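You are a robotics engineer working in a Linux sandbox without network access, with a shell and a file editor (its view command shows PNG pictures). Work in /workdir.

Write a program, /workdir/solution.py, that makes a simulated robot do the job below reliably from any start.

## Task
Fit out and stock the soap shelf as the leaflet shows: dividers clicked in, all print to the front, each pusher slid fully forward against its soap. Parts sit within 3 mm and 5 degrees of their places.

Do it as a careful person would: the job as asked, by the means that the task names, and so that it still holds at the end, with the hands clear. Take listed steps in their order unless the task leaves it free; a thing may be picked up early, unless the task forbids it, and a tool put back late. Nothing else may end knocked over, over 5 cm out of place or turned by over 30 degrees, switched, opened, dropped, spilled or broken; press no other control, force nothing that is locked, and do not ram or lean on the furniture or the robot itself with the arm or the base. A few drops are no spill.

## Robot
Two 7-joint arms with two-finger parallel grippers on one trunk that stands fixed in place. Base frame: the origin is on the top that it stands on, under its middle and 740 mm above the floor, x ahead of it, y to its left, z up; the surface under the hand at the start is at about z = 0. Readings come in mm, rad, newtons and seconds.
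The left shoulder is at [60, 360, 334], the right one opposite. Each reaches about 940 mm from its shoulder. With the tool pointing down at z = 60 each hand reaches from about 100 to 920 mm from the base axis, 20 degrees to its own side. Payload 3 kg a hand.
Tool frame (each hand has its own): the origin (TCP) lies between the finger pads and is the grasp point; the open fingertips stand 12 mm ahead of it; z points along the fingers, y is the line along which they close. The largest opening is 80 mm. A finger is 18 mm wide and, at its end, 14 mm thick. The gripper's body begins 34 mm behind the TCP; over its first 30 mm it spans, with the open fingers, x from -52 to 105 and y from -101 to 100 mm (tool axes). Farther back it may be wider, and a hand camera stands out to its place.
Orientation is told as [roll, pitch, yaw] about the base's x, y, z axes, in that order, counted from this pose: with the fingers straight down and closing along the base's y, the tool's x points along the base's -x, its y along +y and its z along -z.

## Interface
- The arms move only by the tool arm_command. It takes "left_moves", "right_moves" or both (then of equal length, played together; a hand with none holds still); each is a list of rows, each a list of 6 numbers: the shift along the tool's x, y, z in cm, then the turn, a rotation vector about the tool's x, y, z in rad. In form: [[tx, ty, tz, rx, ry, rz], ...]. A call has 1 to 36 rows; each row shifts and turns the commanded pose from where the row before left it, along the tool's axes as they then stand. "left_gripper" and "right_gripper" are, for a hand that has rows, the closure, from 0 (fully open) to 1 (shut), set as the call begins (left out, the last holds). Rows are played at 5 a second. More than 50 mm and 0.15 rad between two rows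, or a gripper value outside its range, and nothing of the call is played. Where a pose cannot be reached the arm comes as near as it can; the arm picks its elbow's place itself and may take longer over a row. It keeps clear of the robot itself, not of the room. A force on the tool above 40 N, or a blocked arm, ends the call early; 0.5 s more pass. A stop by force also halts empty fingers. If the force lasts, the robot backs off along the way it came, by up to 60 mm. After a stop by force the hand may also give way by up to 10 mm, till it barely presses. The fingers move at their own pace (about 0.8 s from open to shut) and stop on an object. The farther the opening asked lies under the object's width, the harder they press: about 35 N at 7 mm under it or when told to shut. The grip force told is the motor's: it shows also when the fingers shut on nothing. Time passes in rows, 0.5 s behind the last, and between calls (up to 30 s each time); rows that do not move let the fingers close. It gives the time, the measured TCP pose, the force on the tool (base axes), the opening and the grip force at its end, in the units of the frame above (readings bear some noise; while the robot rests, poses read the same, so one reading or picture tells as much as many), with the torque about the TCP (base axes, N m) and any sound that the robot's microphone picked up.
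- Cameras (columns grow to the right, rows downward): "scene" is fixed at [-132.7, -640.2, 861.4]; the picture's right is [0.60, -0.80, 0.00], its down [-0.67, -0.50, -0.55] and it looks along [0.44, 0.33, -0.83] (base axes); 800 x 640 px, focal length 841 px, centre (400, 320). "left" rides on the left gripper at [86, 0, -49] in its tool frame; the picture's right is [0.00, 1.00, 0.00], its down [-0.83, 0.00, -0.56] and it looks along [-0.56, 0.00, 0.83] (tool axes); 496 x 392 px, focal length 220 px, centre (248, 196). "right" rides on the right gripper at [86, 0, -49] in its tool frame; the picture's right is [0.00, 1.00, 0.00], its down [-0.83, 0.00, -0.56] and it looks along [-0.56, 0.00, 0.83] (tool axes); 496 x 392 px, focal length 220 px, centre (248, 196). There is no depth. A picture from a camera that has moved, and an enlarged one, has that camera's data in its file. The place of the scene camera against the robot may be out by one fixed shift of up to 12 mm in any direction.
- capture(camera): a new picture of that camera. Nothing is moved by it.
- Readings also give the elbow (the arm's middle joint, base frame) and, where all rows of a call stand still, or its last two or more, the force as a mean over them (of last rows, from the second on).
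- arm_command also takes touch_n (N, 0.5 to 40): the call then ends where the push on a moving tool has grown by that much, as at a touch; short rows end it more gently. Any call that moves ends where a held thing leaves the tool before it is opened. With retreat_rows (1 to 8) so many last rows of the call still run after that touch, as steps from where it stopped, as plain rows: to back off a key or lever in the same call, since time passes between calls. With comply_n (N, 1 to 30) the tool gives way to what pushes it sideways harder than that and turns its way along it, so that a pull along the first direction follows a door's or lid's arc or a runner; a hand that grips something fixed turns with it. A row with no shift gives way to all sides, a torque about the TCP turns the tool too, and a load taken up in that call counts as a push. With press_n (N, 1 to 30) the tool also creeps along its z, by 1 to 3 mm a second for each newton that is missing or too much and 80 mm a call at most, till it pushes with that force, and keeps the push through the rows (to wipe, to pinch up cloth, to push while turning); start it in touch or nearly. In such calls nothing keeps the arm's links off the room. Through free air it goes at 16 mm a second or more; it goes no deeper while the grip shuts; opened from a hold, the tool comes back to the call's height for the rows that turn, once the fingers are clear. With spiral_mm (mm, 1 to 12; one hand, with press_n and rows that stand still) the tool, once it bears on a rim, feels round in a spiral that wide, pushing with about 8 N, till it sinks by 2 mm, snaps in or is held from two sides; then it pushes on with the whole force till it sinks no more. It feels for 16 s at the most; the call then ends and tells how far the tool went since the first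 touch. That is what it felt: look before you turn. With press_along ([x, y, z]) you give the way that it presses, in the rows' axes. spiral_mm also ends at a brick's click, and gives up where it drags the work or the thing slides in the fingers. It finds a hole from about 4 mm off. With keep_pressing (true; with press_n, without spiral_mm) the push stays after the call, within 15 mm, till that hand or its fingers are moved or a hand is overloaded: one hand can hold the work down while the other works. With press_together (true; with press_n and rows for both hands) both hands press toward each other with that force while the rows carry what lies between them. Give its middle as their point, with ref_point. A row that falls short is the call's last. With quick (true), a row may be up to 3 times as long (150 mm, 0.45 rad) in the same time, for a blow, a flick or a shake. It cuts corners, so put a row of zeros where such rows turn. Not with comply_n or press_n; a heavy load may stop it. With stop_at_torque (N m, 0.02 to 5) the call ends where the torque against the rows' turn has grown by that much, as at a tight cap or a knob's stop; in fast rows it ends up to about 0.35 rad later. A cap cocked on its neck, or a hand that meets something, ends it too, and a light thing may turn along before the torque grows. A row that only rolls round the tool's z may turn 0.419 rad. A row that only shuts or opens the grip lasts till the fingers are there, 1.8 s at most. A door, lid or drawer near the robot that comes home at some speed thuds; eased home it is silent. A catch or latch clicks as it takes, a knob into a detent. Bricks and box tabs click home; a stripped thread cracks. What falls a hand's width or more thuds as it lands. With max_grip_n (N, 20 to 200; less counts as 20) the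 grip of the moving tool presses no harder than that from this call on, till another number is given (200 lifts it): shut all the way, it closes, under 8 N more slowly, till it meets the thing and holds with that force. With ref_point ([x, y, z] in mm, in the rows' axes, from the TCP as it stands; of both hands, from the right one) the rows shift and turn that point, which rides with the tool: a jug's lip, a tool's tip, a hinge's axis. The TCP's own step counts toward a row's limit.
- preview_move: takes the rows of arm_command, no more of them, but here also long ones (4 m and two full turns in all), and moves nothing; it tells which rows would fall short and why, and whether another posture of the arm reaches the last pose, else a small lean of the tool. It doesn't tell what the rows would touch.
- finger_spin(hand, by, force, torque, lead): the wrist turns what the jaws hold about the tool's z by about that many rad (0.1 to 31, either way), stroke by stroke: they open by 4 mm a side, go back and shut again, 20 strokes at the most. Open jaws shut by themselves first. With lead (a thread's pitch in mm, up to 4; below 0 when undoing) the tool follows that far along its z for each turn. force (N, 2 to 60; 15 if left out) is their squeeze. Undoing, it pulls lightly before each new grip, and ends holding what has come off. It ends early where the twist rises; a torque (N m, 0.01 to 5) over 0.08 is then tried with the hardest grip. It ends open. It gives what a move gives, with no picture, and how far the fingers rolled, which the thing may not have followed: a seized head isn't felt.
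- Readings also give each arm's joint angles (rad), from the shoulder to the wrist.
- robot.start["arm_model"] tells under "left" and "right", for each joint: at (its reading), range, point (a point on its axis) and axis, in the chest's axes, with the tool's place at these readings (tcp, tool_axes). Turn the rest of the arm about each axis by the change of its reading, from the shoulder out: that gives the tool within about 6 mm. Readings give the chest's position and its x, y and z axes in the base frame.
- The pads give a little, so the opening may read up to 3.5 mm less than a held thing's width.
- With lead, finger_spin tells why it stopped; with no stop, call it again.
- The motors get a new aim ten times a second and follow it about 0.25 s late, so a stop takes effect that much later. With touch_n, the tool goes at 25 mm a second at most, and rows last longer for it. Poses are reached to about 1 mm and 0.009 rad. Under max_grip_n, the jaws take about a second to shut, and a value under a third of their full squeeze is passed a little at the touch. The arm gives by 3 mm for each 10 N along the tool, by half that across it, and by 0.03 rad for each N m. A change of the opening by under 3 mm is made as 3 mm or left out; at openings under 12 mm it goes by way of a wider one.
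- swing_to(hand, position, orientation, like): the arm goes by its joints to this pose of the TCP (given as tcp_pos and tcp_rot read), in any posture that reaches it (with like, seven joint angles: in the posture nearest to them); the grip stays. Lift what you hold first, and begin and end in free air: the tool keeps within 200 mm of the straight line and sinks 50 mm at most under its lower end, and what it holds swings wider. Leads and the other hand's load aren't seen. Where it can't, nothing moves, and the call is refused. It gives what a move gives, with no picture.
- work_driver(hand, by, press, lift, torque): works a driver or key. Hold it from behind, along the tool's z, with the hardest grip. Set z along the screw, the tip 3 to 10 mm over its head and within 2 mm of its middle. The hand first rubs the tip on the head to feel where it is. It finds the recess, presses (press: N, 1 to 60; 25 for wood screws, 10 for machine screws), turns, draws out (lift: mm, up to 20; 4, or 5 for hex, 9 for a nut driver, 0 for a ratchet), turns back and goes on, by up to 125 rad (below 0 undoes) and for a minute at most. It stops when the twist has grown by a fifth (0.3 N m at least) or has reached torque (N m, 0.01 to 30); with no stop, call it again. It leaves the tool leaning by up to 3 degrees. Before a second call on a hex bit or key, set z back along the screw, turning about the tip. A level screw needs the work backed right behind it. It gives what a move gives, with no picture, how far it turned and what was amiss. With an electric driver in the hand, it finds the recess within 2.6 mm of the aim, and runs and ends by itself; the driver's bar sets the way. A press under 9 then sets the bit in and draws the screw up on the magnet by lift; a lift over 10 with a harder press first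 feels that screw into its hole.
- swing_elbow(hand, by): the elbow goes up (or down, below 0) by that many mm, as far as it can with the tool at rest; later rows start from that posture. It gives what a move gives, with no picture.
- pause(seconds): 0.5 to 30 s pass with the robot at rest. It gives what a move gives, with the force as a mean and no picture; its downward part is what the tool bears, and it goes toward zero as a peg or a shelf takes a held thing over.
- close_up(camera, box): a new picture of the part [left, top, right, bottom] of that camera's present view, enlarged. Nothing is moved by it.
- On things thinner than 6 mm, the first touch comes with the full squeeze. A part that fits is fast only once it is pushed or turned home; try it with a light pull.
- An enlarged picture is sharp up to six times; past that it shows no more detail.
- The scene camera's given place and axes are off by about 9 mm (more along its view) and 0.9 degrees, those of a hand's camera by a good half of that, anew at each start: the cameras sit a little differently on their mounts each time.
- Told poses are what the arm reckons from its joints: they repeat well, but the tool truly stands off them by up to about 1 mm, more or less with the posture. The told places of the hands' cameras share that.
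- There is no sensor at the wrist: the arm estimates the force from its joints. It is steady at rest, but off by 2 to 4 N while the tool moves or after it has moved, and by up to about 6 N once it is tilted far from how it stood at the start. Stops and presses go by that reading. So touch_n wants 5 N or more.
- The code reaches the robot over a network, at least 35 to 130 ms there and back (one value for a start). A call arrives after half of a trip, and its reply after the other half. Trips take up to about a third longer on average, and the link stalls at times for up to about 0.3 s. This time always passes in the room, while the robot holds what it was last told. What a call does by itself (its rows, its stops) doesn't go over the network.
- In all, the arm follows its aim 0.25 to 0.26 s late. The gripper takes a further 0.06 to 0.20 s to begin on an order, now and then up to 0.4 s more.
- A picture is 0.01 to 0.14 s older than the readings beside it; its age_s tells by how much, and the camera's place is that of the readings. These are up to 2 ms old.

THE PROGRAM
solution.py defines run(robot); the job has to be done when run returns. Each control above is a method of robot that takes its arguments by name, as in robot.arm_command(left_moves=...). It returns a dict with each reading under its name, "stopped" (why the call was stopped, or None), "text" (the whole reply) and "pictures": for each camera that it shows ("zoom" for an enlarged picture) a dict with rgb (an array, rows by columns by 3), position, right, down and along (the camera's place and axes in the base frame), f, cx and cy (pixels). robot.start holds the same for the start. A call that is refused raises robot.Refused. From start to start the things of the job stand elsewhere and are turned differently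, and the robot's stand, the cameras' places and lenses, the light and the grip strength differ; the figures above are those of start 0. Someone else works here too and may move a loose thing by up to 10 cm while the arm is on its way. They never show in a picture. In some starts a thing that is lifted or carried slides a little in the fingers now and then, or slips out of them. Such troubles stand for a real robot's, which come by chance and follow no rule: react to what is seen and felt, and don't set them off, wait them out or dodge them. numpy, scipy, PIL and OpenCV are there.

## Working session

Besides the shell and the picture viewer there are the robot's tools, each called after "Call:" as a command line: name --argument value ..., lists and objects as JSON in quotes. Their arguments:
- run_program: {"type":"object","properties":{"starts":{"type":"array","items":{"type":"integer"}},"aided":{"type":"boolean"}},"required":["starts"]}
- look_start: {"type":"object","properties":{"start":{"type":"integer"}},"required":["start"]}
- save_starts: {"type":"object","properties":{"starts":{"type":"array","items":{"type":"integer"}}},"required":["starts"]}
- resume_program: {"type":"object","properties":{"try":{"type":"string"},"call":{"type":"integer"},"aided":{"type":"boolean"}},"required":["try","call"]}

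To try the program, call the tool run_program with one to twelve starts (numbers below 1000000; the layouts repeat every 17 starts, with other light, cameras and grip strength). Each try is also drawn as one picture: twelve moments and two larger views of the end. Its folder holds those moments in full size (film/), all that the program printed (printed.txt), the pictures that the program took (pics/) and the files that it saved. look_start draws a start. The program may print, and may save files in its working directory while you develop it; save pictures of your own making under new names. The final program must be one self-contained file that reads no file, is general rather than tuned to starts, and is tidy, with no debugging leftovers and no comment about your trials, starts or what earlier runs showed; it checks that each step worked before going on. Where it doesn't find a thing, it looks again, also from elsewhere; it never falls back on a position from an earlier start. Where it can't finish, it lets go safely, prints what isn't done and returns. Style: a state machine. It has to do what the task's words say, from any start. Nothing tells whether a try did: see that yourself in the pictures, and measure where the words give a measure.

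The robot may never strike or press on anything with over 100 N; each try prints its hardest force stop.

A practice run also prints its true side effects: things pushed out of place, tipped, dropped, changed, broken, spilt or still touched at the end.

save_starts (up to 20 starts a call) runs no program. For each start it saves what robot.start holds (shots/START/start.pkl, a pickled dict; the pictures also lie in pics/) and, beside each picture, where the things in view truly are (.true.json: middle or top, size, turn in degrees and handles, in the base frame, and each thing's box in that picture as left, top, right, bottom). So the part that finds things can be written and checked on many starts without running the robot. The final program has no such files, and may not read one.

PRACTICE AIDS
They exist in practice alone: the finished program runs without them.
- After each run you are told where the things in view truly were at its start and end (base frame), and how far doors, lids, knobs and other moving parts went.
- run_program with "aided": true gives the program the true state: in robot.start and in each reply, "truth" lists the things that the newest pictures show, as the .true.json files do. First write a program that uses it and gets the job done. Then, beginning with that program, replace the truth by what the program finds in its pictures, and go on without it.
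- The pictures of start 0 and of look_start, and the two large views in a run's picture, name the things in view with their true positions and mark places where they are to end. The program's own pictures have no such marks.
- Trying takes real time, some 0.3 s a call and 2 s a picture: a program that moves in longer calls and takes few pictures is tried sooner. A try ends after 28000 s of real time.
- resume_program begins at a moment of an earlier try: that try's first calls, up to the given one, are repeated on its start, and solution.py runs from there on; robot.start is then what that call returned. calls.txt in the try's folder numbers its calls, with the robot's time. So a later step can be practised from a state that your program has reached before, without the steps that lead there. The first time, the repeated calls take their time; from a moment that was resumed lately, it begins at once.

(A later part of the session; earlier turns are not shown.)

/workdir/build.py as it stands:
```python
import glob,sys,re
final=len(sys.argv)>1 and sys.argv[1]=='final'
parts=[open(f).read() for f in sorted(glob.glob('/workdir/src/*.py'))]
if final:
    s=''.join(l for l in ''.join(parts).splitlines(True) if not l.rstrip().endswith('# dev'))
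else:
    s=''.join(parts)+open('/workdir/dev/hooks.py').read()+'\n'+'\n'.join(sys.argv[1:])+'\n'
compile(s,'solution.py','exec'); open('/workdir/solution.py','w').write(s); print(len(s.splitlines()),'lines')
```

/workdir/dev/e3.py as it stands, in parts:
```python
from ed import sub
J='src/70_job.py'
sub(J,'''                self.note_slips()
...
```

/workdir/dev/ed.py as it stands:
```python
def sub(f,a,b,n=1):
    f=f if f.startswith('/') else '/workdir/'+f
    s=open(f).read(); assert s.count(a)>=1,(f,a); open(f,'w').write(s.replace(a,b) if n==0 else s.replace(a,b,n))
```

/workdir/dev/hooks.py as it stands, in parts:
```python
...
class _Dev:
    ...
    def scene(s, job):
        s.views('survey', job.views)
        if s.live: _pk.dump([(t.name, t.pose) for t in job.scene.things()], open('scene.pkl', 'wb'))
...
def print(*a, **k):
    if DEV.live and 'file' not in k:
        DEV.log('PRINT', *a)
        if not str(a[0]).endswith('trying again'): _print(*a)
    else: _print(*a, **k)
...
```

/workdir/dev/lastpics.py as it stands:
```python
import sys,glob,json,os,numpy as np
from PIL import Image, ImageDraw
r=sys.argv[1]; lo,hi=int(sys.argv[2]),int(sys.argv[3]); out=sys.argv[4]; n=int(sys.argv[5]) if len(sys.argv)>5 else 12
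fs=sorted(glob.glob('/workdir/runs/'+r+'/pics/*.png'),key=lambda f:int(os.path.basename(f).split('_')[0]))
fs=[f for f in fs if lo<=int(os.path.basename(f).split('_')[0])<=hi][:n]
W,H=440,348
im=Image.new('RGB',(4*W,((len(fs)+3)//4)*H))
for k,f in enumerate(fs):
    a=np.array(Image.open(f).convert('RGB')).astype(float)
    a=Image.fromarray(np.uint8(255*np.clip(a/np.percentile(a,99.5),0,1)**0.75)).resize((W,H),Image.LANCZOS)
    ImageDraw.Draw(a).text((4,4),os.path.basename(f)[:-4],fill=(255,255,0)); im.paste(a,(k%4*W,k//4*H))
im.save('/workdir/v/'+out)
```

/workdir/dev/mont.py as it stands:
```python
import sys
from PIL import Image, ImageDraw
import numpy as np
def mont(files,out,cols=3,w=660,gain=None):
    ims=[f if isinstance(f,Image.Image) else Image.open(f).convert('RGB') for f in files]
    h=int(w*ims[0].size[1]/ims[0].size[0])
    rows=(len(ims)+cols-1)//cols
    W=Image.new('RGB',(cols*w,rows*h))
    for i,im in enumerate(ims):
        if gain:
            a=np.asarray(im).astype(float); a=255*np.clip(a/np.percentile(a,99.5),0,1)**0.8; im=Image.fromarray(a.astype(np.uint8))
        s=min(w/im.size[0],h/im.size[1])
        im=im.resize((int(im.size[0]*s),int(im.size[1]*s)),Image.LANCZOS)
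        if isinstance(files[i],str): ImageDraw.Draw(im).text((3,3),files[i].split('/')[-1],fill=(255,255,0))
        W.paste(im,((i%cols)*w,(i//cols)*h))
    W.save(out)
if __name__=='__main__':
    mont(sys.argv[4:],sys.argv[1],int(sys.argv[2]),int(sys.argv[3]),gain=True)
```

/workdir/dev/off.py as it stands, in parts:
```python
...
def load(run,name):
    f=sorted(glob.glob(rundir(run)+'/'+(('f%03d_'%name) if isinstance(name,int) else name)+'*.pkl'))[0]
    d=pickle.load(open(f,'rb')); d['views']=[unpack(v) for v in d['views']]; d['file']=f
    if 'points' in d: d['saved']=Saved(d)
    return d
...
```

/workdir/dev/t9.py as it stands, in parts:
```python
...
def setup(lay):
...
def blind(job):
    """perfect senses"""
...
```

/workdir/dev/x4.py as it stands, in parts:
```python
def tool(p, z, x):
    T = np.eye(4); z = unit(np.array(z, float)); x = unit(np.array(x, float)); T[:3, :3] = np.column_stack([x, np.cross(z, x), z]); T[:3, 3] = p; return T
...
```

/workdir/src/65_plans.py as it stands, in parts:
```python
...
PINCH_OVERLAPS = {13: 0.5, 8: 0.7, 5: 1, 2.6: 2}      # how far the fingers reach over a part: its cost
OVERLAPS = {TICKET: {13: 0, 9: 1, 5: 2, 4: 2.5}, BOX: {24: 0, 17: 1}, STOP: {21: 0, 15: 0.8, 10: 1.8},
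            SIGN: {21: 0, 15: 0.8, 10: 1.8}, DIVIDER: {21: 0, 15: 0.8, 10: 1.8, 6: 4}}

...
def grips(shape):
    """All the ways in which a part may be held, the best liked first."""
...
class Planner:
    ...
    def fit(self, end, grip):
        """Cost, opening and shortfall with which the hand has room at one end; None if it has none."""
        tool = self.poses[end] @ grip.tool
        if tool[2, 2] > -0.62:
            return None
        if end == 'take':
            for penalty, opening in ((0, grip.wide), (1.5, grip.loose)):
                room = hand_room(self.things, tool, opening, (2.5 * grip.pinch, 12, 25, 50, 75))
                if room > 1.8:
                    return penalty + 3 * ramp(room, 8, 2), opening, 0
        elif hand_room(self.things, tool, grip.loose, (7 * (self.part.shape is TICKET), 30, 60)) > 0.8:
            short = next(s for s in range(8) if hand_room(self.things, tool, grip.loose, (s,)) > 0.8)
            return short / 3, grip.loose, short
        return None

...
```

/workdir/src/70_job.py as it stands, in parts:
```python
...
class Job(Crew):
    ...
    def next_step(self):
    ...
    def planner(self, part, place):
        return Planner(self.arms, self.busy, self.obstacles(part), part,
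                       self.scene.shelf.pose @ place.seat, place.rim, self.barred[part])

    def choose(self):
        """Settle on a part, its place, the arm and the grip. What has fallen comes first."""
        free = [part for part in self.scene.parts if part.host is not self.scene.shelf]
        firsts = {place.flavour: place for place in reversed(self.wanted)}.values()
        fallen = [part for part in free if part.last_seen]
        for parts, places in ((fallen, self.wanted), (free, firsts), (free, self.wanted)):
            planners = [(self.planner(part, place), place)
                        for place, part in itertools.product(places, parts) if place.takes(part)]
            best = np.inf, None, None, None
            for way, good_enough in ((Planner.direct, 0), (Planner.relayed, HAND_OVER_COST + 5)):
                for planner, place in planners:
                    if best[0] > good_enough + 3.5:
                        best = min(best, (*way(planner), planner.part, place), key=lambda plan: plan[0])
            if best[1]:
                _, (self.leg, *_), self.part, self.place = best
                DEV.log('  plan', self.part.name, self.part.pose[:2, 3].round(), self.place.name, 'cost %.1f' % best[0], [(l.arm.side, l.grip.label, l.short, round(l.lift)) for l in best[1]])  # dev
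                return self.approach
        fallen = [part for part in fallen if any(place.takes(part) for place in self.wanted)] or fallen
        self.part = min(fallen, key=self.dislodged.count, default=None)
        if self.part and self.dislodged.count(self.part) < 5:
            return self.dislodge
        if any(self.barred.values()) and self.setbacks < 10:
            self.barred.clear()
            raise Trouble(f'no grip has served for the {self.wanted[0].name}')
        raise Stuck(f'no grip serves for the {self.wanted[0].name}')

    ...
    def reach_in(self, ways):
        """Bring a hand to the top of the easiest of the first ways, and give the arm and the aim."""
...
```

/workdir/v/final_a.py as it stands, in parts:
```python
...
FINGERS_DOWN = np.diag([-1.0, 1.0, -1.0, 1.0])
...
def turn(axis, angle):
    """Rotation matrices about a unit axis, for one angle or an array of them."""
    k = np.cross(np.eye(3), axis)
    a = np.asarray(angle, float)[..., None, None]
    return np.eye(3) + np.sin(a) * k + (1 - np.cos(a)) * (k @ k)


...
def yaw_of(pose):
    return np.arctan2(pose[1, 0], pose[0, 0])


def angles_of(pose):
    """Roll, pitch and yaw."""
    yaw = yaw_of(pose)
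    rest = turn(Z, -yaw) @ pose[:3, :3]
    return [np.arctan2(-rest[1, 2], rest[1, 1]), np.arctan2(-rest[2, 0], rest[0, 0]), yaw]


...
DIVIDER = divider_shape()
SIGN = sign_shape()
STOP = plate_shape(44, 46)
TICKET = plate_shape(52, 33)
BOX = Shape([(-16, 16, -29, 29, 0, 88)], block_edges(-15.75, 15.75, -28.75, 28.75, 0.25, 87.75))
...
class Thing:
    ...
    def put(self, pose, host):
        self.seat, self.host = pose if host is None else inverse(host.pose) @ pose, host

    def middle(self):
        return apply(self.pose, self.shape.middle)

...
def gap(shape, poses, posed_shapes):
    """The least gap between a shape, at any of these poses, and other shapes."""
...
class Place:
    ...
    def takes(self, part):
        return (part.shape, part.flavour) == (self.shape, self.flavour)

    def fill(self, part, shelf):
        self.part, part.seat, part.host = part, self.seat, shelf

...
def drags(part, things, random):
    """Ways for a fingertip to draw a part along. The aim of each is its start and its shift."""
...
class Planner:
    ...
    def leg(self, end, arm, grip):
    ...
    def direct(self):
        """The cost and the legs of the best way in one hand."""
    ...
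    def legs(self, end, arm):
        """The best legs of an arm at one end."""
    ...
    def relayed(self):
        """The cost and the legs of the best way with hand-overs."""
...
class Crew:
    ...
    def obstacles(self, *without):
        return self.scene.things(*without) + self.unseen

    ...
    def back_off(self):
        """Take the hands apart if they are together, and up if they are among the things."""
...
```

```bash
cd /workdir; cat src/30_shapes.py | sed -n 1,241p; ls runs/068_start530 runs/068_start516
```

```text
# ------------------------------------------------------------------------ the things of the job

FLAVOURS = ('rose', 'lemon', 'ocean')
LANE_Y = {'rose': 66.0, 'lemon': 0.0, 'ocean': -66.0}
DIVIDER_Y = (99.0, 33.0, -33.0, -99.0)
STOP_X, TICKET_X, SIGN_X = -77.3, -116.1, 83.0
LANE_FRONT = -72.0                 # where the first box of a lane stands against the rail
PUSHER_HOME = 50.3                 # the face of a pusher that is drawn back
STORED_Z, SEAT_Z = 4.0, 12.0       # the foot of a part in its holder, and in the shelf
RUNNER_Z, STRIP_Z, RAIL_Z = 16.0, 23.0, 27.0
WALL_X = 740.0


def outline(x0, x1, y0, y1, z):
    corners = [(x0, y0, z), (x1, y0, z), (x1, y1, z), (x0, y1, z)]
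    return list(zip(corners, corners[1:] + corners[:1]))


def opening(x, y, length, width, z):
    return outline(x - length / 2, x + length / 2, y - width / 2, y + width / 2, z)


def block_edges(x0, x1, y0, y1, z0, z1):
    posts = [((x, y, z0), (x, y, z1)) for x in (x0, x1) for y in (y0, y1)]
    return outline(x0, x1, y0, y1, z0) + outline(x0, x1, y0, y1, z1) + posts


def along_edges(edges, spacing):
    points, ways = [], []
    for a, b in np.array(edges, float):
        count = max(2, int(np.linalg.norm(b - a) / spacing))
        points.append(a + (b - a) * np.linspace(0, 1, count + 2)[1:-1, None])
        ways.append(np.tile(unit(b - a), (count, 1)))
    return np.concatenate(points), np.concatenate(ways)


class Shape:
    """Blocks that fill a thing, and points along the edges by which it is recognised."""

    def __init__(self, blocks, edges=None, spacing=2.0):
        self.blocks = blocks
        self.low = np.min(blocks, 0)[0::2].astype(float)
        self.high = np.max(blocks, 0)[1::2].astype(float)
        self.bounds = np.column_stack([self.low, self.high]).ravel()
        self.height, self.middle = self.high[2], (self.low + self.high) / 2
        self.corners = np.array(list(itertools.product(*self.bounds.reshape(3, 2))))
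        every_edge = sum((block_edges(*block) for block in blocks), [])
        self.hull = along_edges(every_edge, 6.0)[0]
        self.points, self.ways = along_edges(edges or every_edge, spacing)

    def placed(self, pose):
        return [(pose, block) for block in self.blocks]

    def skin(self):
        """Points spread over the faces, and the outward normals scaled by the area of each."""
        pitch, points, normals = np.sqrt(np.sort(self.high - self.low)[1:].prod()) / 8, [], []
        for block, axis, side in itertools.product(self.blocks, range(3), (0, 1)):
            limits = np.reshape(block, (3, 2))
            counts = np.ceil(np.diff(limits)[:, 0] / pitch).astype(int)
            counts[axis] = 1
            axes = [np.linspace(*limits[k], 2 * counts[k] + 1)[1::2] for k in range(3)]
            axes[axis] = [limits[axis, side]]
            area = np.delete(np.diff(limits)[:, 0] / counts, axis).prod()
            points += itertools.product(*axes)
            normals += [np.eye(3)[axis] * area * (2 * side - 1)] * counts.prod()
        return np.float32(points), np.float32(normals)

    def foot(self, pose):
        """The height of the lowest point."""
        return apply(pose, self.hull)[:, 2].min()

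    def levelled(self, pose):
        """The pose with a nearly level face made level, and on the table if it is nearly there."""
        up = max((*pose[:3, :3].T, *-pose[:3, :3].T), key=lambda axis: axis[2])
        if up[2] > 0.998:
            middle = apply(pose, self.middle)
            pose = frame(*middle) @ nudge(np.r_[0, 0, 0, np.cross(up, Z)]) @ frame(*-middle) @ pose
        foot = self.foot(pose)
        return raised(pose, -foot) if foot < 2 else pose

    def flips(self, *axes):
        """The half turns about these axes through the middle, after no turn at all."""
        return [np.eye(4)] + [frame(*self.middle) @ nudge(np.r_[0, 0, 0, np.pi * axis])
                              @ frame(*-self.middle) for axis in axes]

    def balls(self):
        """Small balls (x, y, z, radius) that stand in for the thing while it is carried."""
        axes = [np.linspace(lo + 3, hi - 3, int((hi - lo) / 45) + 2) if hi - lo > 14 else [0.0]
                for lo, hi in zip(self.low, self.high)]
        grid = np.array(list(itertools.product(*axes)))
        grid = grid[Solids(self.placed(np.eye(4))).distance(grid) < 1]
        return np.c_[grid, np.full(len(grid), 4.0)]


class Group:
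    """Things that sit in the same holder, to be recognised like one shape."""

    def __init__(self, things):
        self.members = [(thing.shape, thing.seat) for thing in things]
        self.points = np.concatenate([apply(seat, s.points) for s, seat in self.members])
        self.ways = np.concatenate([s.ways @ seat[:3, :3].T for s, seat in self.members])

    def placed(self, pose):
        return sum((shape.placed(pose @ seat) for shape, seat in self.members), [])


def shelf_shape():
    blocks = [(-94, -72, -112, 112, 0, RAIL_Z), (72, 94, -112, 112, 0, RAIL_Z),
              (-125, -108, -112, 112, 0, STRIP_Z), (-125, 94, -114, 114, 0, SEAT_Z)]
    blocks += [(-72, 72, y + side - 3, y + side + 3, 0, RUNNER_Z)
               for y in LANE_Y.values() for side in (-20, 20)]
    edges = sum((outline(*b[:4], b[5]) for b in blocks[:3]), [])
    edges += opening(SIGN_X, 0, 4.45, 45.2, RAIL_Z)
    for x, y in itertools.product((-83, 83), DIVIDER_Y):
        edges += opening(x, y, 14.8, 12.7, RAIL_Z)
    for y in LANE_Y.values():
        edges += opening(STOP_X, y, 4.3, 45.1, RAIL_Z) + opening(TICKET_X, y, 4.0, 53.5, STRIP_Z)
    return Shape(blocks, edges, 2.5)


def divider_shape():
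    pegs = [(x - 7, x + 7, -6, 6, 0, 19) for x in (-83, 83)]
    edges = outline(-82, 82, -1.5, 1.5, 52)[0::2] + sum((block_edges(*p) for p in pegs), [])
    edges += [((x, y, 19), (x, y, 44)) for x in (-90, 90) for y in (-1.5, 1.5)]
    return Shape([(-90, 90, -1.5, 1.5, 15, 52), (-72, 72, -1.5, 1.5, 2, 16)] + pegs, edges, 1.5)


def plate_shape(width, height):
    """A plate with softened edges. Seen edge-on, only its corners tell where it is: they count most."""
    side, ends = width / 2 - 0.3, (0.3, height - 0.3)
    rims = [edge for edge in block_edges(-1.5, 1.5, -side, side, *ends) if edge[0][0] == edge[1][0]]
    corners = [((-0.8, y, z), (0.8, y, z)) for y in (-side, side) for z in ends]
    return Shape([(-1.5, 1.5, -width / 2, width / 2, 0, height)], rims + 5 * corners, 1.0)


def sign_shape():
    stem, bar = (-1.5, 1.5, -22, 22, 0, 103), (-1.5, 1.5, -100, 100, 103, 155)
    return Shape([stem, bar])


SHELF = shelf_shape()
DIVIDER = divider_shape()
SIGN = sign_shape()
STOP = plate_shape(44, 46)
TICKET = plate_shape(52, 33)
BOX = Shape([(-16, 16, -29, 29, 0, 88)], block_edges(-15.75, 15.75, -28.75, 28.75, 0.25, 87.75))
PUSHER = Shape([(0, 3.7, -19.8, 19.8, 0, 69.5), (3.7, 19, -5.8, 5.8, 0, 61.5)])
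HOLDER = Shape([(-115, 115, -36, 36, 0, 16)])
RACK = Shape([(-95, -72, -70, 70, 0, 12), (72, 95, -70, 70, 0, 12), (-72, 72, -70, 70, 0, STORED_Z)])
STAND = Shape([(-30, 30, -50, 50, 0, 30)])
LEAFLET = Shape([(0, 4, -210, 210, 0, 297)], spacing=6.0)
LEAFLET_SEAT = frame(z=8, pitch=np.radians(30))
POST = Shape([(-46, 46, -46, 46, 0, 85), (-120, 78, -29, 29, 85, 105)])
BOOM = Shape([(-20, 20, -20, 20, 0, 1100)], spacing=500)
ARM_BASE = Shape([(-154, 66, -88, 88, 0, 70), (-100, 58, -58, 58, 70, 140),
                  (-56, 56, -56, 56, 140, 240)])
HAND_GUARD = np.array([(0, 78, -57, 34), (0, -78, -57, 34), (92, 0, -69, 26),     # the balls that the robot
                       (2, 0, -62, 64), (0, 58, -114, 46), (0, -58, -114, 46)])   # keeps off its own body


@functools.lru_cache(maxsize=200)
def hand_shape(width, camera=True):
    blocks = [(-21, 21, -101, 101, -58, -34), (-32, 32, -101, 101, -100, -58),
              (-52, -28, -17, 17, -86, -44)]
    if camera:
        blocks += [(75, 111, -24, 24, -88, -47.5), (30, 76, -14, 14, -88, -62)]
    for side in (1, -1):
        blocks.append((-9, 9, *sorted(side * (width / 2 + np.array([0, 14]))), -12, 12))
        blocks.append((-12, 12, *sorted(side * (width / 2 + np.array([3, 26]))), -34, -12))
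    return Shape(blocks, spacing=50.0)


def hand_balls(width):
    balls = [(0, y, -66, 32) for y in (-72, -36, 0, 36, 72)]
    balls += [(91, 0, -67, 31), (52, 0, -75, 22), (-36, 0, -66, 24)]
    for side in (1, -1):
        balls += [(0, side * (width / 2 + 7), 1, 13), (0, side * (width / 2 + 14), -22, 16),
                  (0, side * 60, -130, 30)]
    return np.array(balls, float)


class Thing:
    """Something with a shape. It sits on the table, or in a host: a holder, the shelf or a hand."""

    def __init__(self, name, shape, seat, host=None, flavour=None):
        self.name, self.shape, self.flavour = name, shape, flavour
        self.seat, self.host = seat, host
        self.flips = shape.flips()     # the turns by which its pose may still be mistaken
        self.last_seen = []            # where it was before it went missing

    @property
    def pose(self):
        return self.seat if self.host is None else self.host.pose @ self.seat

    def held(self):
        return self.host is not None and not isinstance(self.host, Thing)

    def stands(self):
        """Whether its place is known and it is not in a hand."""
        return self.seat is not None and not self.held() and (self.host is None or self.host.stands())

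    def put(self, pose, host):
        self.seat, self.host = pose if host is None else inverse(host.pose) @ pose, host

    def middle(self):
        return apply(self.pose, self.shape.middle)

    def corners(self, margin):
        """The corners of a box that is so much larger than the thing."""
        corners = self.shape.corners
        return apply(self.pose, corners + margin * np.sign(corners - self.shape.middle))


def unseen(x0, x1, y0, y1, height):
    """A part of the table that the arms keep out of, up to some height."""
    return Thing('unseen', Shape([(x0, x1, y0, y1, 0, height)], spacing=500), frame())


def blocks_of(things):
    return sum((thing.shape.placed(thing.pose) for thing in things), [])


def table_under(things, inset=0):
    """The table as a block, less a margin. The shelf stands halfway along it."""
    middle = next(thing.pose[1, 3] for thing in things if thing.shape is SHELF)
    return frame(y=middle), (inset - 60, WALL_X - inset, inset - 640, 640 - inset, -50, 0)


def gap(shape, poses, posed_shapes):
    """The least gap between a shape, at any of these poses, and other shapes."""
    solids = Solids(sum((other.placed(pose) for other, pose in posed_shapes), []))
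    edges = np.concatenate([apply(pose, other.hull) for other, pose in posed_shapes])
    own, least = Solids(shape.placed(np.eye(4))), np.inf
    for pose in poses:
        local = apply(inverse(pose), edges)
        local = local[((local > shape.low - 15) & (local < shape.high + 15)).all(1)]
        least = min(least, solids.distance(apply(pose, shape.hull)).min(),
                    own.distance(local).min(initial=np.inf))
    return least
runs/068_start516:
calls.txt
film
film.png
pics
printed.txt
solution.py

runs/068_start530:
calls.txt
film
film.png
pics
printed.txt
solution.py
```

Call:
save_starts --starts '[516,530]'

```text
shots/516: start.pkl, pics/000_scene.true.json, pics/000_right.true.json, pics/000_left.true.json
shots/530: start.pkl, pics/000_scene.true.json, pics/000_right.true.json, pics/000_left.true.json
```

```bash
cd /workdir; cat dev/off.py; cat dev/t9.py; cat dev/t141.py; cat dev/fake.py | head -70; sed -n 1,10p dev/hooks.py; grep -n "def " dev/hooks.py
```

```text
import pickle,time,json,glob,os,sys
for _f in sorted(glob.glob('/workdir/src/*.py'))+['/workdir/dev/hooks.py']: exec(compile(open(_f).read(),_f,'exec'))
from PIL import Image, ImageDraw
from mont import mont
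LAY=json.load(open('/workdir/v/layouts.json'))
def unpack(d):
    c=Camera.__new__(Camera); c.mount=d['mount']; c.table=d['table']; c.drawn=frame(86.0, 0.0, -49.0, pitch=-0.5975) @ frame(yaw=np.pi / 2)
    v=View.__new__(View); v.camera=c; v.rgb=d['rgb']; v.hands=d['hands']; v.tool=d['tool']; v.f=d['f']; v.centre=d['centre']; v.size=np.array(v.rgb.shape[1::-1]); v.cache={}
    return v
class Saved:
    def __init__(s,d): s.points,s.ways,s.own=d['points'],d['ways'],d['own']
    def placed(s,p): return [(p@a,b) for a,b in s.own]
def rundir(r):
    if os.path.isdir('/workdir/runs/'+r): return '/workdir/runs/'+r
    return sorted(glob.glob('/workdir/runs/%s*'%r))[-1] if not os.path.isdir(r) else r
def load(run,name):
    f=sorted(glob.glob(rundir(run)+'/'+(('f%03d_'%name) if isinstance(name,int) else name)+'*.pkl'))[0]
    d=pickle.load(open(f,'rb')); d['views']=[unpack(v) for v in d['views']]; d['file']=f
    if 'points' in d: d['saved']=Saved(d)
    return d
def gray(a,s=1): return Image.fromarray(np.uint8(np.clip(a*255*s,0,255))).convert('RGB')
def draw(v,items,up=2,blocks=(),label='',every=1):
    a=v.rgb.astype(float); a=255*np.clip(a/np.percentile(a,99.5),0,1)**0.7
    im=Image.fromarray(a.astype(np.uint8)).resize((a.shape[1]*up,a.shape[0]*up),Image.BICUBIC); d=ImageDraw.Draw(im)
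    B=list(blocks)+[x for s,p in items for x in s.placed(p)]
    for k,(s,p) in enumerate(items):
        px,ok=v.sees(apply(p,s.points[::every]),B)
        for u in (px[ok]+.5)*up-.5: d.rectangle([u[0]-.6,u[1]-.6,u[0]+.6,u[1]+.6],fill=[(255,0,0),(0,255,255),(255,0,255)][k%3])
    d.text((4,4),label,fill=(255,255,0))
    return im
import __main__
class Refused(Exception): pass
__main__.Refused=Refused
def job_at(run,name): return _restore(sorted(glob.glob(rundir(run)+'/s*%s*.pkl'%name))[-1],None)[0]
def views_of(run,job,lo=1,hi=9999):
    out=[]
    for f in sorted(glob.glob(rundir(run)+'/pics/*_zoom.json')):
        n=int(os.path.basename(f).split('_')[0])
        if not lo<=n<=hi: continue
        p=json.load(open(f)); p['rgb']=np.array(Image.open(f[:-4]+'png').convert('RGB'))
        cam=job.arms[0 if p['position'][1]>0 else 1].camera
        v=View(p,cam,np.zeros(3),[]); v.tool[:3,3]=np.array(p['position'])-v.tool[:3,:3]@cam.drawn[:3,3]
        v.hands=hand_shape(80,camera=False).placed(v.tool); v.n=n; out.append(v)
    return out
def sheet(ims,W=4,size=(400,316),path='/workdir/v/a.png'):
    im=Image.new('RGB',(W*size[0],((len(ims)+W-1)//W)*size[1]))
    for k,a in enumerate(ims): im.paste(a.resize(size),(k%W*size[0],k//W*size[1]))
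    im.save(path)
from fake import *
DEV.quiet=True
def setup(lay):
    job=Job(Fake(lay)); sc=job.scene; T=LAY[str(lay)]['things']
    P=lambda t: frame(*t['centre'][:2],0,np.radians(t['yaw']+90))
    c=np.array([(350,-150),(350,-50),(350,-150),(350,-150),(300,-200),(350,150),(300,-200),(350,-150),(350,-50),(350,150),(350,50),(350,-50),(350,-150),(350,50),(350,50),(350,0),(350,150)][lay])
    sc.shelf.seat=frame(*c)
    L=[(562,-123,1.7),(544,-42,.7),(500,-202,5),(526,-276,0),(502,-177,-2.6),(506,39,0),(465,-329,-1.5),(515,-306,1.7),(548,-47,-1),(506,92,-3),(558,61,-1.5),(528,-116,0),(517,-227,-10),(492,-97,-3),(545,-41,-.6),(507,-89,-5),(544,58,2.3)][lay]
    sc.leaflet.seat=frame(L[0],L[1],0,np.radians(L[2]))@LEAFLET_SEAT
    sc.stand.seat=P([t for t in T if 'sign' in t['name']][0])
    d=max([t for t in T if t['name']=='divider'],key=lambda t:t['centre'][1]); sc.rack.seat=P(d)@frame(y=-54)
    sc.holder.seat=P([t for t in T if t['name']=='ocean soap ticket'][0])@frame(100)
    for f in FLAVOURS:
        for b,t in zip([b for b in sc.boxes if b.flavour==f],[t for t in T if t['name']==f+' soap box']): b.seat=P(t)
    for p,f in zip([p for p in sc.parts if p.shape is TICKET],('ocean','rose','lemon')): p.flavour=f; p.name=f+' ticket'
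    for a in job.arms: a.glide(raised(a.pose,400-a.pose[2,3]))
    for arm in sorted(job.arms, key=lambda a: -a.outward * a.pose[1, 3]): job.park(arm)
    job.unseen=[]; job.outlooks=None
    return job
def blind(job):
    """perfect senses"""
    sc=job.scene
    for a in job.arms:
        a.look=lambda *x,**k: None
    sc.sight=lambda h,*a: h.pose; sc.sight_part=lambda *a: True; sc.pose_of=lambda p,*a: p.pose
    sc.sight_load=lambda *a,**k: True; sc.pose_in_air=lambda p,g,*a: g
    def close_on(arm,grip,pose,old=job.close_on):
        arm.robot.stop_at=grip.width; r=old(arm,grip,pose); arm.robot.stop_at=0; return r
    job.close_on=close_on
def one(job,out):
    """one part, from choose to release"""
    sc=job.scene; st=job.choose; trail=[]; t0=time.time()
    try:
        for n in range(40):
            if st==job.insert: break
            nx=st()
            if nx==job.grasp or nx==job.hand_over or nx==job.insert: trail.append('%s %s %.1f%s%s'%(job.leg.arm.side[0],job.leg.grip.label,job.leg.cost,' s%d'%job.leg.short if job.leg.short else '',' low%d'%job.leg.lift if 0<job.leg.lift<100 else ''))
            elif (st,nx) in ((job.approach,job.choose),(job.carry,job.hold),(job.hand_over,job.hold)) and not (st==job.hand_over and job.busy is job.leg.arm): trail.append('NOWAY '+st.__name__)
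            st=nx
        arm=job.busy; arm.load=None; job.place.fill(job.part,sc.shelf); job.part.last_seen=[]; arm.jaws(job.leg.opening)
        if len(trail)>2 or job.leg.grip.cost+job.leg.cost>6 or 'low' in str(trail) or time.time()-t0>15: out.append('%s: %s %.0fs'%(job.part.name,trail,time.time()-t0))
        return True
    except (Trouble,Stuck) as e:
        pl=job.wanted[0]; p=next(p for p in sc.parts if pl.takes(p) and p.host is not sc.shelf); out.append('FAIL %s %s %s %.0fs'%(e,trail,None if p.seat is None else p.pose[:2,3],time.time()-t0)); pl.fill(p,sc.shelf)
        for a in job.arms: a.load=None
        if os.environ.get('TB'): import traceback; traceback.print_exc(); pickle.dump([a.q for a in job.arms],open('/tmp/q.pkl','wb')); print([a.q for a in job.arms],[a.pose[:3,3] for a in job.arms]); sys.exit()
        for b in sc.lost(): b.seat=b.last_seen[-1]; b.last_seen=[]
        job.back_off()
        return False
def pushed(job):
    sc=job.scene
    for pl in job.wanted: pl.fill(next(p for p in sc.pushers if pl.takes(p)),sc.shelf)
    for b in sc.boxes: b.seat[0,3]=LANE_FRONT + (16 if b.seat[0, 3] < -30 else 48)
if __name__=='__main__':
  for lay in map(int,sys.argv[1:]):
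    job=setup(lay); blind(job); t0=time.time(); out=[]
    while True:
        st=job.next_step()
        if st==job.inspect: break
        if st==job.push: pushed(job); continue
        one(job,out)
    print(lay,'%.0fs hops %d'%(time.time()-t0,job.arms[0].robot.hops),'\n    '.join(['']+out),flush=True)
from off import *
job=job_at('065_start463','0946_dislodge')
part=job.part
things=job.obstacles(part)
things = [t for t in things if Solids(t.shape.placed(t.pose)).distance(part.middle()) < 320]
random=np.random.default_rng(0)
points, normals = part.shape.skin
tops = apply(part.pose, points[unit(normals) @ part.pose[2, :3] > 0.5])
def guard(tool):
    x,y,z=apply(tool,HAND_GUARD[:,:3]).T
    return (np.linalg.norm([x-65.4,abs(y)-352.6,np.maximum(z-125,0)],axis=0)-90-HAND_GUARD[:,3]).min()
for w in (0,40,78):
    tips = np.array(list(itertools.product((-9, 9), (-14-w/2, 14+w/2), (12,))))
    out=[];t=time.time();n=0
    for top in random.choice(tops, 30000):
        yaw, pitch, roll = random.uniform(-1, 1, 3) * (np.pi, 0.85, 0.45)
        tool = frame(0, 0, 0, yaw, pitch, roll) @ FINGERS_DOWN
        tool[:3, 3] = top - min(apply(tool, tips), key=lambda tip: tip[2])
        g=guard(tool)
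        if g>-8:
            n+=1
            if all(hand_room(things, tool, w, (h,)) > 2 for h in (0, 30, 70)): out.append((round(g),np.round([yaw,pitch,roll],2),top.round()))
    out.sort(key=lambda o:-o[0])
    print(w,n,len(out),round(time.time()-t),out[:6])
from off import *
class Fake:
    stop_at=0
    class Refused(Exception): pass
    def __init__(s,lay):
        s.start=pickle.load(open(f'/workdir/shots/{lay}/start.pkl','rb'))
        s.ch={h:Chain(s.start,h) for h in('left','right')}; s.q={h:np.array(s.start[h+'_joint angles']) for h in s.ch}; s.w={h:80. for h in s.ch}; s.hops=0; s.dist=0
    def reply(s):
        r={'text':'','stopped':None,'time_s':0}
        for h in s.ch:
            T=s.ch[h].tool_pose(s.q[h]); r[h+'_joint angles']=s.q[h]; r[h+'_gripper_width']=s.w[h]; r[h+'_ft_force']=[0,0,0]
            r[h+'_tcp_pos']=T[:3,3]; r[h+'_tcp_rot']=Rotation.from_matrix((T@FINGERS_DOWN)[:3,:3]).as_euler('xyz')
        return r
    def preview_move(s,**k): return {'text':'every row is in reach'}
    def swing_to(s,hand,position,orientation,like):
        s.hops+=1; s.dist+=np.linalg.norm(s.q[hand]-like); s.q[hand]=np.array(like); return s.reply()
    def arm_command(s,**k):
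        for h in s.ch:
            if h+'_gripper' in k: s.w[h]=max(s.stop_at,80*(1-k[h+'_gripper']))
            T=s.ch[h].tool_pose(s.q[h])
            for r in k.get(h+'_moves',[]):
                T=T@nudge(np.array(r)*(10,10,10,1,1,1)); s.q[h]=s.ch[h].follow(s.q[h][None],T)[0][0]
        return s.reply()


import pickle as _pk, time as _time, os as _os
from PIL import Image as _Image, ImageDraw as _Draw
np.set_printoptions(precision=2, suppress=True, linewidth=200)
class _Dev:
    n = 0; t = 0.0; truth = None; live = False; calls = 0; opts = {}; quiet = False
    def start(s, robot):
        s.live = True; s.t0 = _time.time(); s.robot = robot
        s.truth = robot.start.get('truth')
8:    def start(s, robot):
12:    def log(s, *a):
17:    def reply(s, arm, r):
21:    def glide(s, arm, target, stopped, options):
24:    def swing(s, arm, q, pose, stopped):
27:    def refused(s, arm, space, why, q):
30:    def verdict(s, job):
49:    def state(s, job, state):
53:    def found(s, thing, pose):
56:    def pack(s, v):
58:    def fit(s, name, fit, save=True):
65:    def true_of(s, part):
69:    def held(s, part):
74:    def offset(s, job): return np.eye(4)
75:    def look(s, name, job, arm, part, pose):
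78:    def views(s, name, views):
80:    def scene(s, job):
86:    def __init__(s, robot): s._r = robot; s.start = robot.start; s.Refused = robot.Refused
87:    def __getattr__(s, name):
89:        def call(*a, **k):
96:def _named():
98:def _snapshot(job, state):
101:        def persistent_id(s, o):
106:def _restore(path, robot):
108:        def persistent_load(s, k): return robot if k == 'ROBOT' else None if k == 'NONE' else globals()[k]
119:def run(robot):
136:def print(*a, **k):
142:def _swing_drop(self, q, pose):
154:def _old_grip(s, name):
```

```bash
cd /workdir/dev; cat > t150.py <<'E'
import sys; sys.argv=sys.argv[:1]+sys.argv[1:]
from t9 import *
def staged(lay,nsteps,extra=0):
    job=setup(lay); blind(job); sc=job.scene
    places=list(itertools.chain(*job.steps[:nsteps]))+job.steps[nsteps][:extra]
    for pl in places:
        p=next(p for p in sc.parts if pl.takes(p) and p.host is not sc.shelf); pl.fill(p,sc.shelf)
    return job
def lying(job,part,middle,rot):
    pose=np.eye(4); pose[:3,:3]=rot; pose[:3,3]=np.array(middle)-rot@part.shape.middle
    part.put(pose,None); part.last_seen=[pose]
def show(job):
    t=time.time(); st=job.next_step(); st=st()
    print('  ->',st.__name__,job.part.name,job.part.middle().round(),(job.leg.arm.side,job.leg.grip.label,job.leg.opening) if st==job.approach else '', '%.0fs'%(time.time()-t),flush=True); return st
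def drag(job):
    t=time.time(); part=job.part; job.dislodged.append(part)
    ways=list(itertools.islice(drags(part, job.obstacles(part), np.random.default_rng(len(job.dislodged))),40))
    print('   ways',len(ways),'%.0fs'%(time.time()-t))
    arm,ends=job.reach_in(iter(ways))
    if arm:
        start,shift=ends; print('   drag',arm.side,start[:3,3],angles_of(start@FINGERS_DOWN),shift[:3,3],arm.width,flush=True)
        part.put(shift@part.pose,None); job.back_off()
    else: print('   no drag')
if __name__=='__main__':
  if sys.argv[1]=='box':
    job=staged(6,2,2); sc=job.scene
    box=[b for b in sc.boxes if b.flavour=='ocean'][0]
    lying(job,box,(279,-268,41),turn(Z,0.1)@np.array([[0,0,1],[1,0,0],[0,1,0.]]))
    job.wanted=[job.steps[2][2]]
    pl=job.planner(box,job.wanted[0]); print([len(pl.legs('take',a)) for a in job.arms],pl.direct()[0],pl.relayed()[0])
    show(job); job.part=box; drag(job)
  else:
    job=staged(3,0,3); sc=job.scene
    d=[p for p in sc.parts if p.shape is DIVIDER and p.host is not sc.shelf][0]
    print(sc.stand.pose[:3,3],yaw_of(sc.stand.pose),sc.leaflet.pose[:3,3])
    for roll in (1,-1):
        lying(job,d,(591,134,6),turn(Z,np.radians(86))@turn(X,roll*np.pi/2))
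        job.wanted=[job.steps[0][3]]
        pl=job.planner(d,job.wanted[0]); print([len(pl.legs('take',a)) for a in job.arms],pl.direct()[0],pl.relayed()[0])
        for k in range(3):
            if show(job)!=job.dislodge: break
            drag(job)
E
(timeout 200 python3 t150.py box > /tmp/box.txt 2>&1 &) ; timeout 200 python3 t150.py div; cat /tmp/box.txt; cat ../shots/530/pics/000_scene.true.json | python3 -c "
import json,sys
d=json.load(sys.stdin); d=d if isinstance(d,list) else d.get('things',d)
for t in d: print(t.get('name'),t.get('centre') or t.get('middle'),t.get('yaw'),t.get('size'))"
```

```text
[468. 151.   0.] -0.12217304763960307 [ 526. -276.    8.]
[40, 40] inf 15.223177544536307
  -> approach divider [591. 134.   6.] ('right', 'Y/z o5 l-12 a25', 66) 6s
[40, 40] inf 15.302304785117157
  -> approach divider [591. 134.   6.] ('right', 'y/Z o5 l-12 a25', 66) 6s
[0, 0] inf inf
  -> approach ocean soap [ 80. 129.  44.] ('left', 'Z/x o24 l12 a0', 48) 8s
   ways 40 5s
   drag left [ 259.18 -268.32   83.41] [np.float64(-0.10058842227821412), np.float64(0.0069640476262627935), np.float64(-0.7087712630570521)] [42.43 42.43  0.  ] 0
front stop [368.0, -548.0, 27.0] -83.0 [44.0, 3.0, 46.0]
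rose soap ticket [289.0, -558.0, 21.0] -83.0 [52.0, 3.0, 33.0]
rose soap box [342.0, 213.0, 44.0] -92.0 [58.0, 32.0, 88.0]
rose soap box [320.0, 77.0, 44.0] 116.0 [58.0, 32.0, 88.0]
front stop [408.0, -543.0, 27.0] -83.0 [44.0, 3.0, 46.0]
lemon soap ticket [329.0, -553.0, 21.0] -83.0 [52.0, 3.0, 33.0]
front stop [448.0, -538.0, 27.0] -83.0 [44.0, 3.0, 46.0]
ocean soap ticket [249.0, -563.0, 21.0] -83.0 [52.0, 3.0, 33.0]
ocean soap box [201.0, 184.0, 44.0] 56.0 [58.0, 32.0, 88.0]
ocean soap box [350.0, 311.0, 44.0] 87.0 [58.0, 32.0, 88.0]
offer sign [468.0, 151.0, 82.0] -97.0 [200.0, 4.0, 155.0]
divider [350.0, -327.0, 30.0] -95.0 [12.0, 180.0, 52.0]
divider [347.0, -362.0, 30.0] -95.0 [12.0, 180.0, 52.0]
divider [344.0, -398.0, 30.0] -95.0 [12.0, 180.0, 52.0]
divider [341.0, -434.0, 30.0] -95.0 [12.0, 180.0, 52.0]
left pusher [407.0, -84.0, 44.0] None None
```

```bash
cd /workdir; python3 dev/lastpics.py 068_start530 380 490 a.png; grep -n "arm_command" runs/068_start530/calls.txt | tail -70 | awk '{printf "%s ", $1}'; ls runs/068_start530/film
```

```text
204:204 205:205 206:206 207:207 208:208 209:209 210:210 211:211 216:216 218:218 219:219 220:220 221:221 222:222 229:229 232:232 233:233 234:234 235:235 236:236 237:237 238:238 239:239 240:240 241:241 245:245 246:246 247:247 248:248 249:249 250:250 251:251 252:252 301:301 307:307 308:308 309:309 310:310 311:311 312:312 313:313 314:314 315:315 361:361 366:366 367:367 368:368 369:369 370:370 371:371 372:372 373:373 418:418 424:424 425:425 426:426 427:427 428:428 429:429 430:430 431:431 476:476 482:482 483:483 484:484 485:485 486:486 487:487 488:488 489:489 00_0s.png
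01_36s.png
02_71s.png
03_93s.png
04_147s.png
05_209s.png
06_310s.png
07_472s.png
08_676s.png
09_797s.png
10_934s.png
11_1047s.png
```

View /workdir/runs/068_start530/film.png

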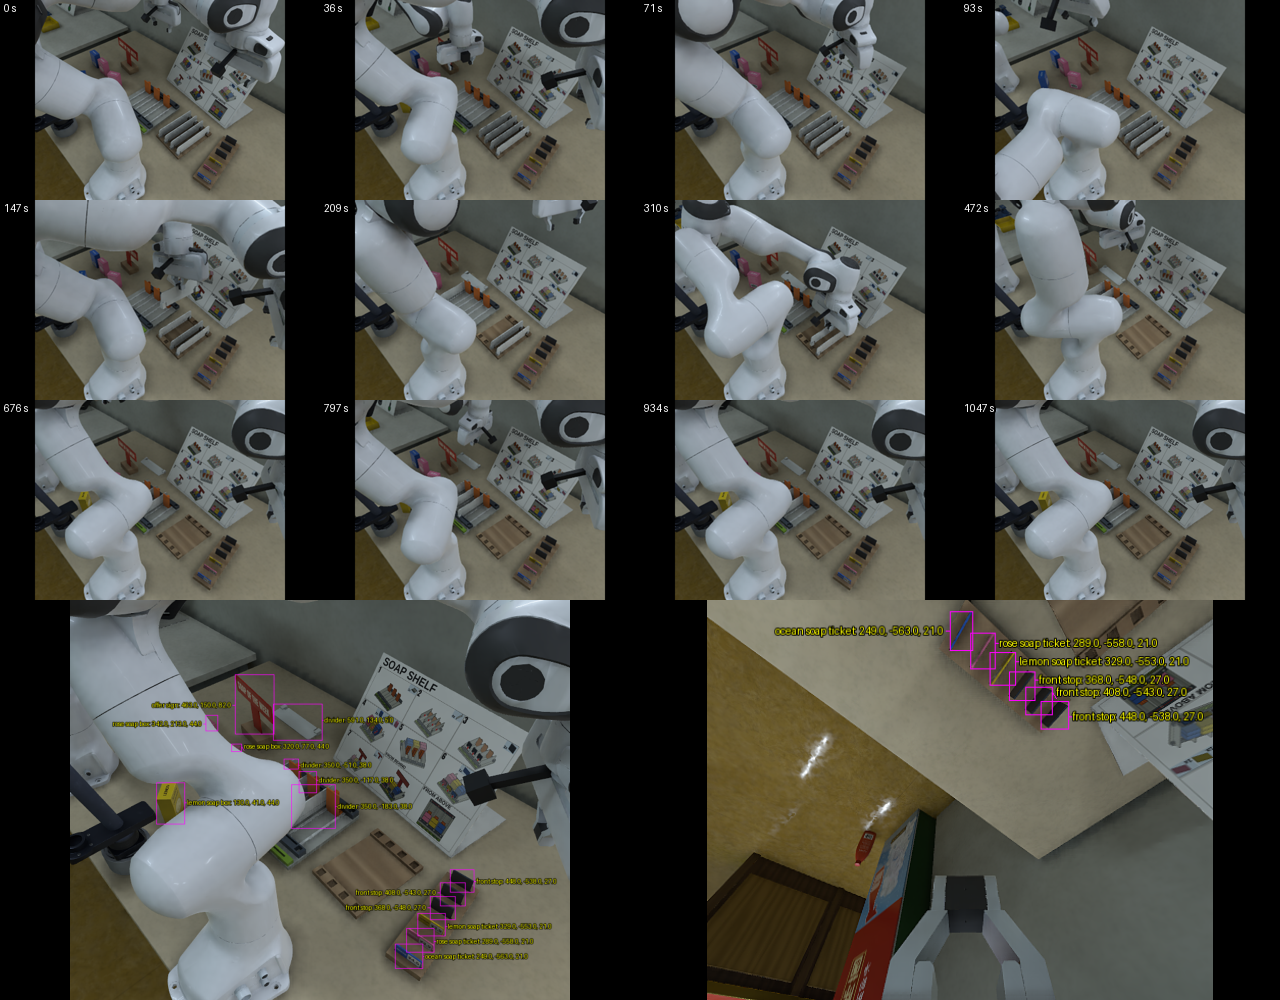

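```bash
cd /workdir; cp -r src v/src_final_a; cd dev; python3 - <<'E'
from ed import sub
sub('src/65_plans.py',"""OVERLAPS = {TICKET: {13: 0, 9: 1, 5: 2, 4: 2.5}, BOX: {24: 0, 17: 1}, STOP: {21: 0, 15: 0.8, 10: 1.8},
            SIGN: {21: 0, 15: 0.8, 10: 1.8}, DIVIDER: {21: 0, 15: 0.8, 10: 1.8, 6: 4}}""",
"""OVERLAPS = {TICKET: {13: 0, 9: 1, 5: 2, 4: 2.5}, BOX: {24: 0, 17: 1, 9: 8, 3.5: 10},
            STOP: {21: 0, 15: 0.8, 10: 1.8}, SIGN: {21: 0, 15: 0.8, 10: 1.8},
            DIVIDER: {21: 0, 15: 0.8, 10: 1.8, 6: 4}}""")
sub('src/70_job.py',"""            planners = [(self.planner(part, place), place)
                        for place, part in itertools.product(places, parts) if place.takes(part)]
""","""            planners = [(self.planner(part, place), place) for place, part in itertools.product(places, parts)
                        if place.takes(part) and not self.blocked(place, set(fallen) - {part})]
""")
sub('src/70_job.py',"""    def choose(self):
""","""    def blocked(self, place, parts):
        \"\"\"Whether one of these parts lies where the place is.\"\"\"
        goal = self.scene.shelf.pose @ place.seat
        return any(gap(place.shape, [goal], [(part.shape, part.pose)]) < -3 for part in parts)

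    def choose(self):
""")
E
cat > t151.py <<'E'
from t150 import *
job=staged(6,2,2); sc=job.scene
box=[b for b in sc.boxes if b.flavour=='ocean'][0]
print(len(grips(BOX)))
for yaw,y,z in ((0,-266,41),(0.1,-268,41),(0.03,-268,40),(0.2,-268,45)):
    lying(job,box,(279,y,z),turn(Z,yaw)@np.array([[0,0,1],[1,0,0],[0,1,0.]]))
    job.wanted=[job.steps[2][2]]
    print('blocked',job.blocked(job.wanted[0],[box]))
    pl=job.planner(box,job.wanted[0]); print([len(pl.legs('take',a)) for a in job.arms],pl.direct()[0],pl.relayed()[0])
    show(job)
E
timeout 250 python3 t151.py
```

```text
1304
blocked True
[4, 4] inf 25.853124219437127
  -> approach ocean soap [ 279. -266.   41.] ('left', 'Y/X o3.5 l0 a0', 48) 6s
blocked True
[2, 2] inf 27.19753688153272
  -> approach ocean soap [ 279. -268.   41.] ('left', 'Y/X o3.5 l0 a-22', 48) 6s
blocked True
[0, 0] inf inf
  -> dislodge ocean soap [ 279. -268.   40.]  17s
blocked True
[10, 8] inf 22.974634425547684
  -> approach ocean soap [ 279. -268.   45.] ('right', 'Y/X o3.5 l24 a0', 48) 6s
```

```bash
cd /workdir/dev; python3 - <<'E'
from ed import sub
sub('src/65_plans.py',"BOX: {24: 0, 17: 1, 9: 8, 3.5: 10},","BOX: {24: 0, 17: 1, 9: 8, 4: 10, 2.5: 12},")
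sub('src/65_plans.py',"""        if tool[2, 2] > -0.62:
            return None
        if end == 'take':""","""        if tool[2, 2] > -0.62 or (end == 'give' and self.part.shape is BOX and grip.overlap < 7):
            return None
        if end == 'take':""")
E
timeout 250 python3 t151.py; cd ..; python3 build.py
```

```text
1640
blocked True
[14, 14] inf 26.103039764346867
  -> approach ocean soap [ 279. -266.   41.] ('left', 'Y/X o4 l0 a0', 48) 5s
blocked True
[8, 7] inf 27.447534918904623
  -> approach ocean soap [ 279. -268.   41.] ('left', 'Y/X o4 l0 a-22', 48) 5s
blocked True
[2, 2] inf 29.212566593187326
  -> approach ocean soap [ 279. -268.   40.] ('left', 'Y/X o2.5 l0 a-22', 48) 5s
blocked True
[22, 18] inf 23.2151138445952
  -> approach ocean soap [ 279. -268.   45.] ('right', 'Y/X o4 l24 a0', 48) 5s
2954 lines
```

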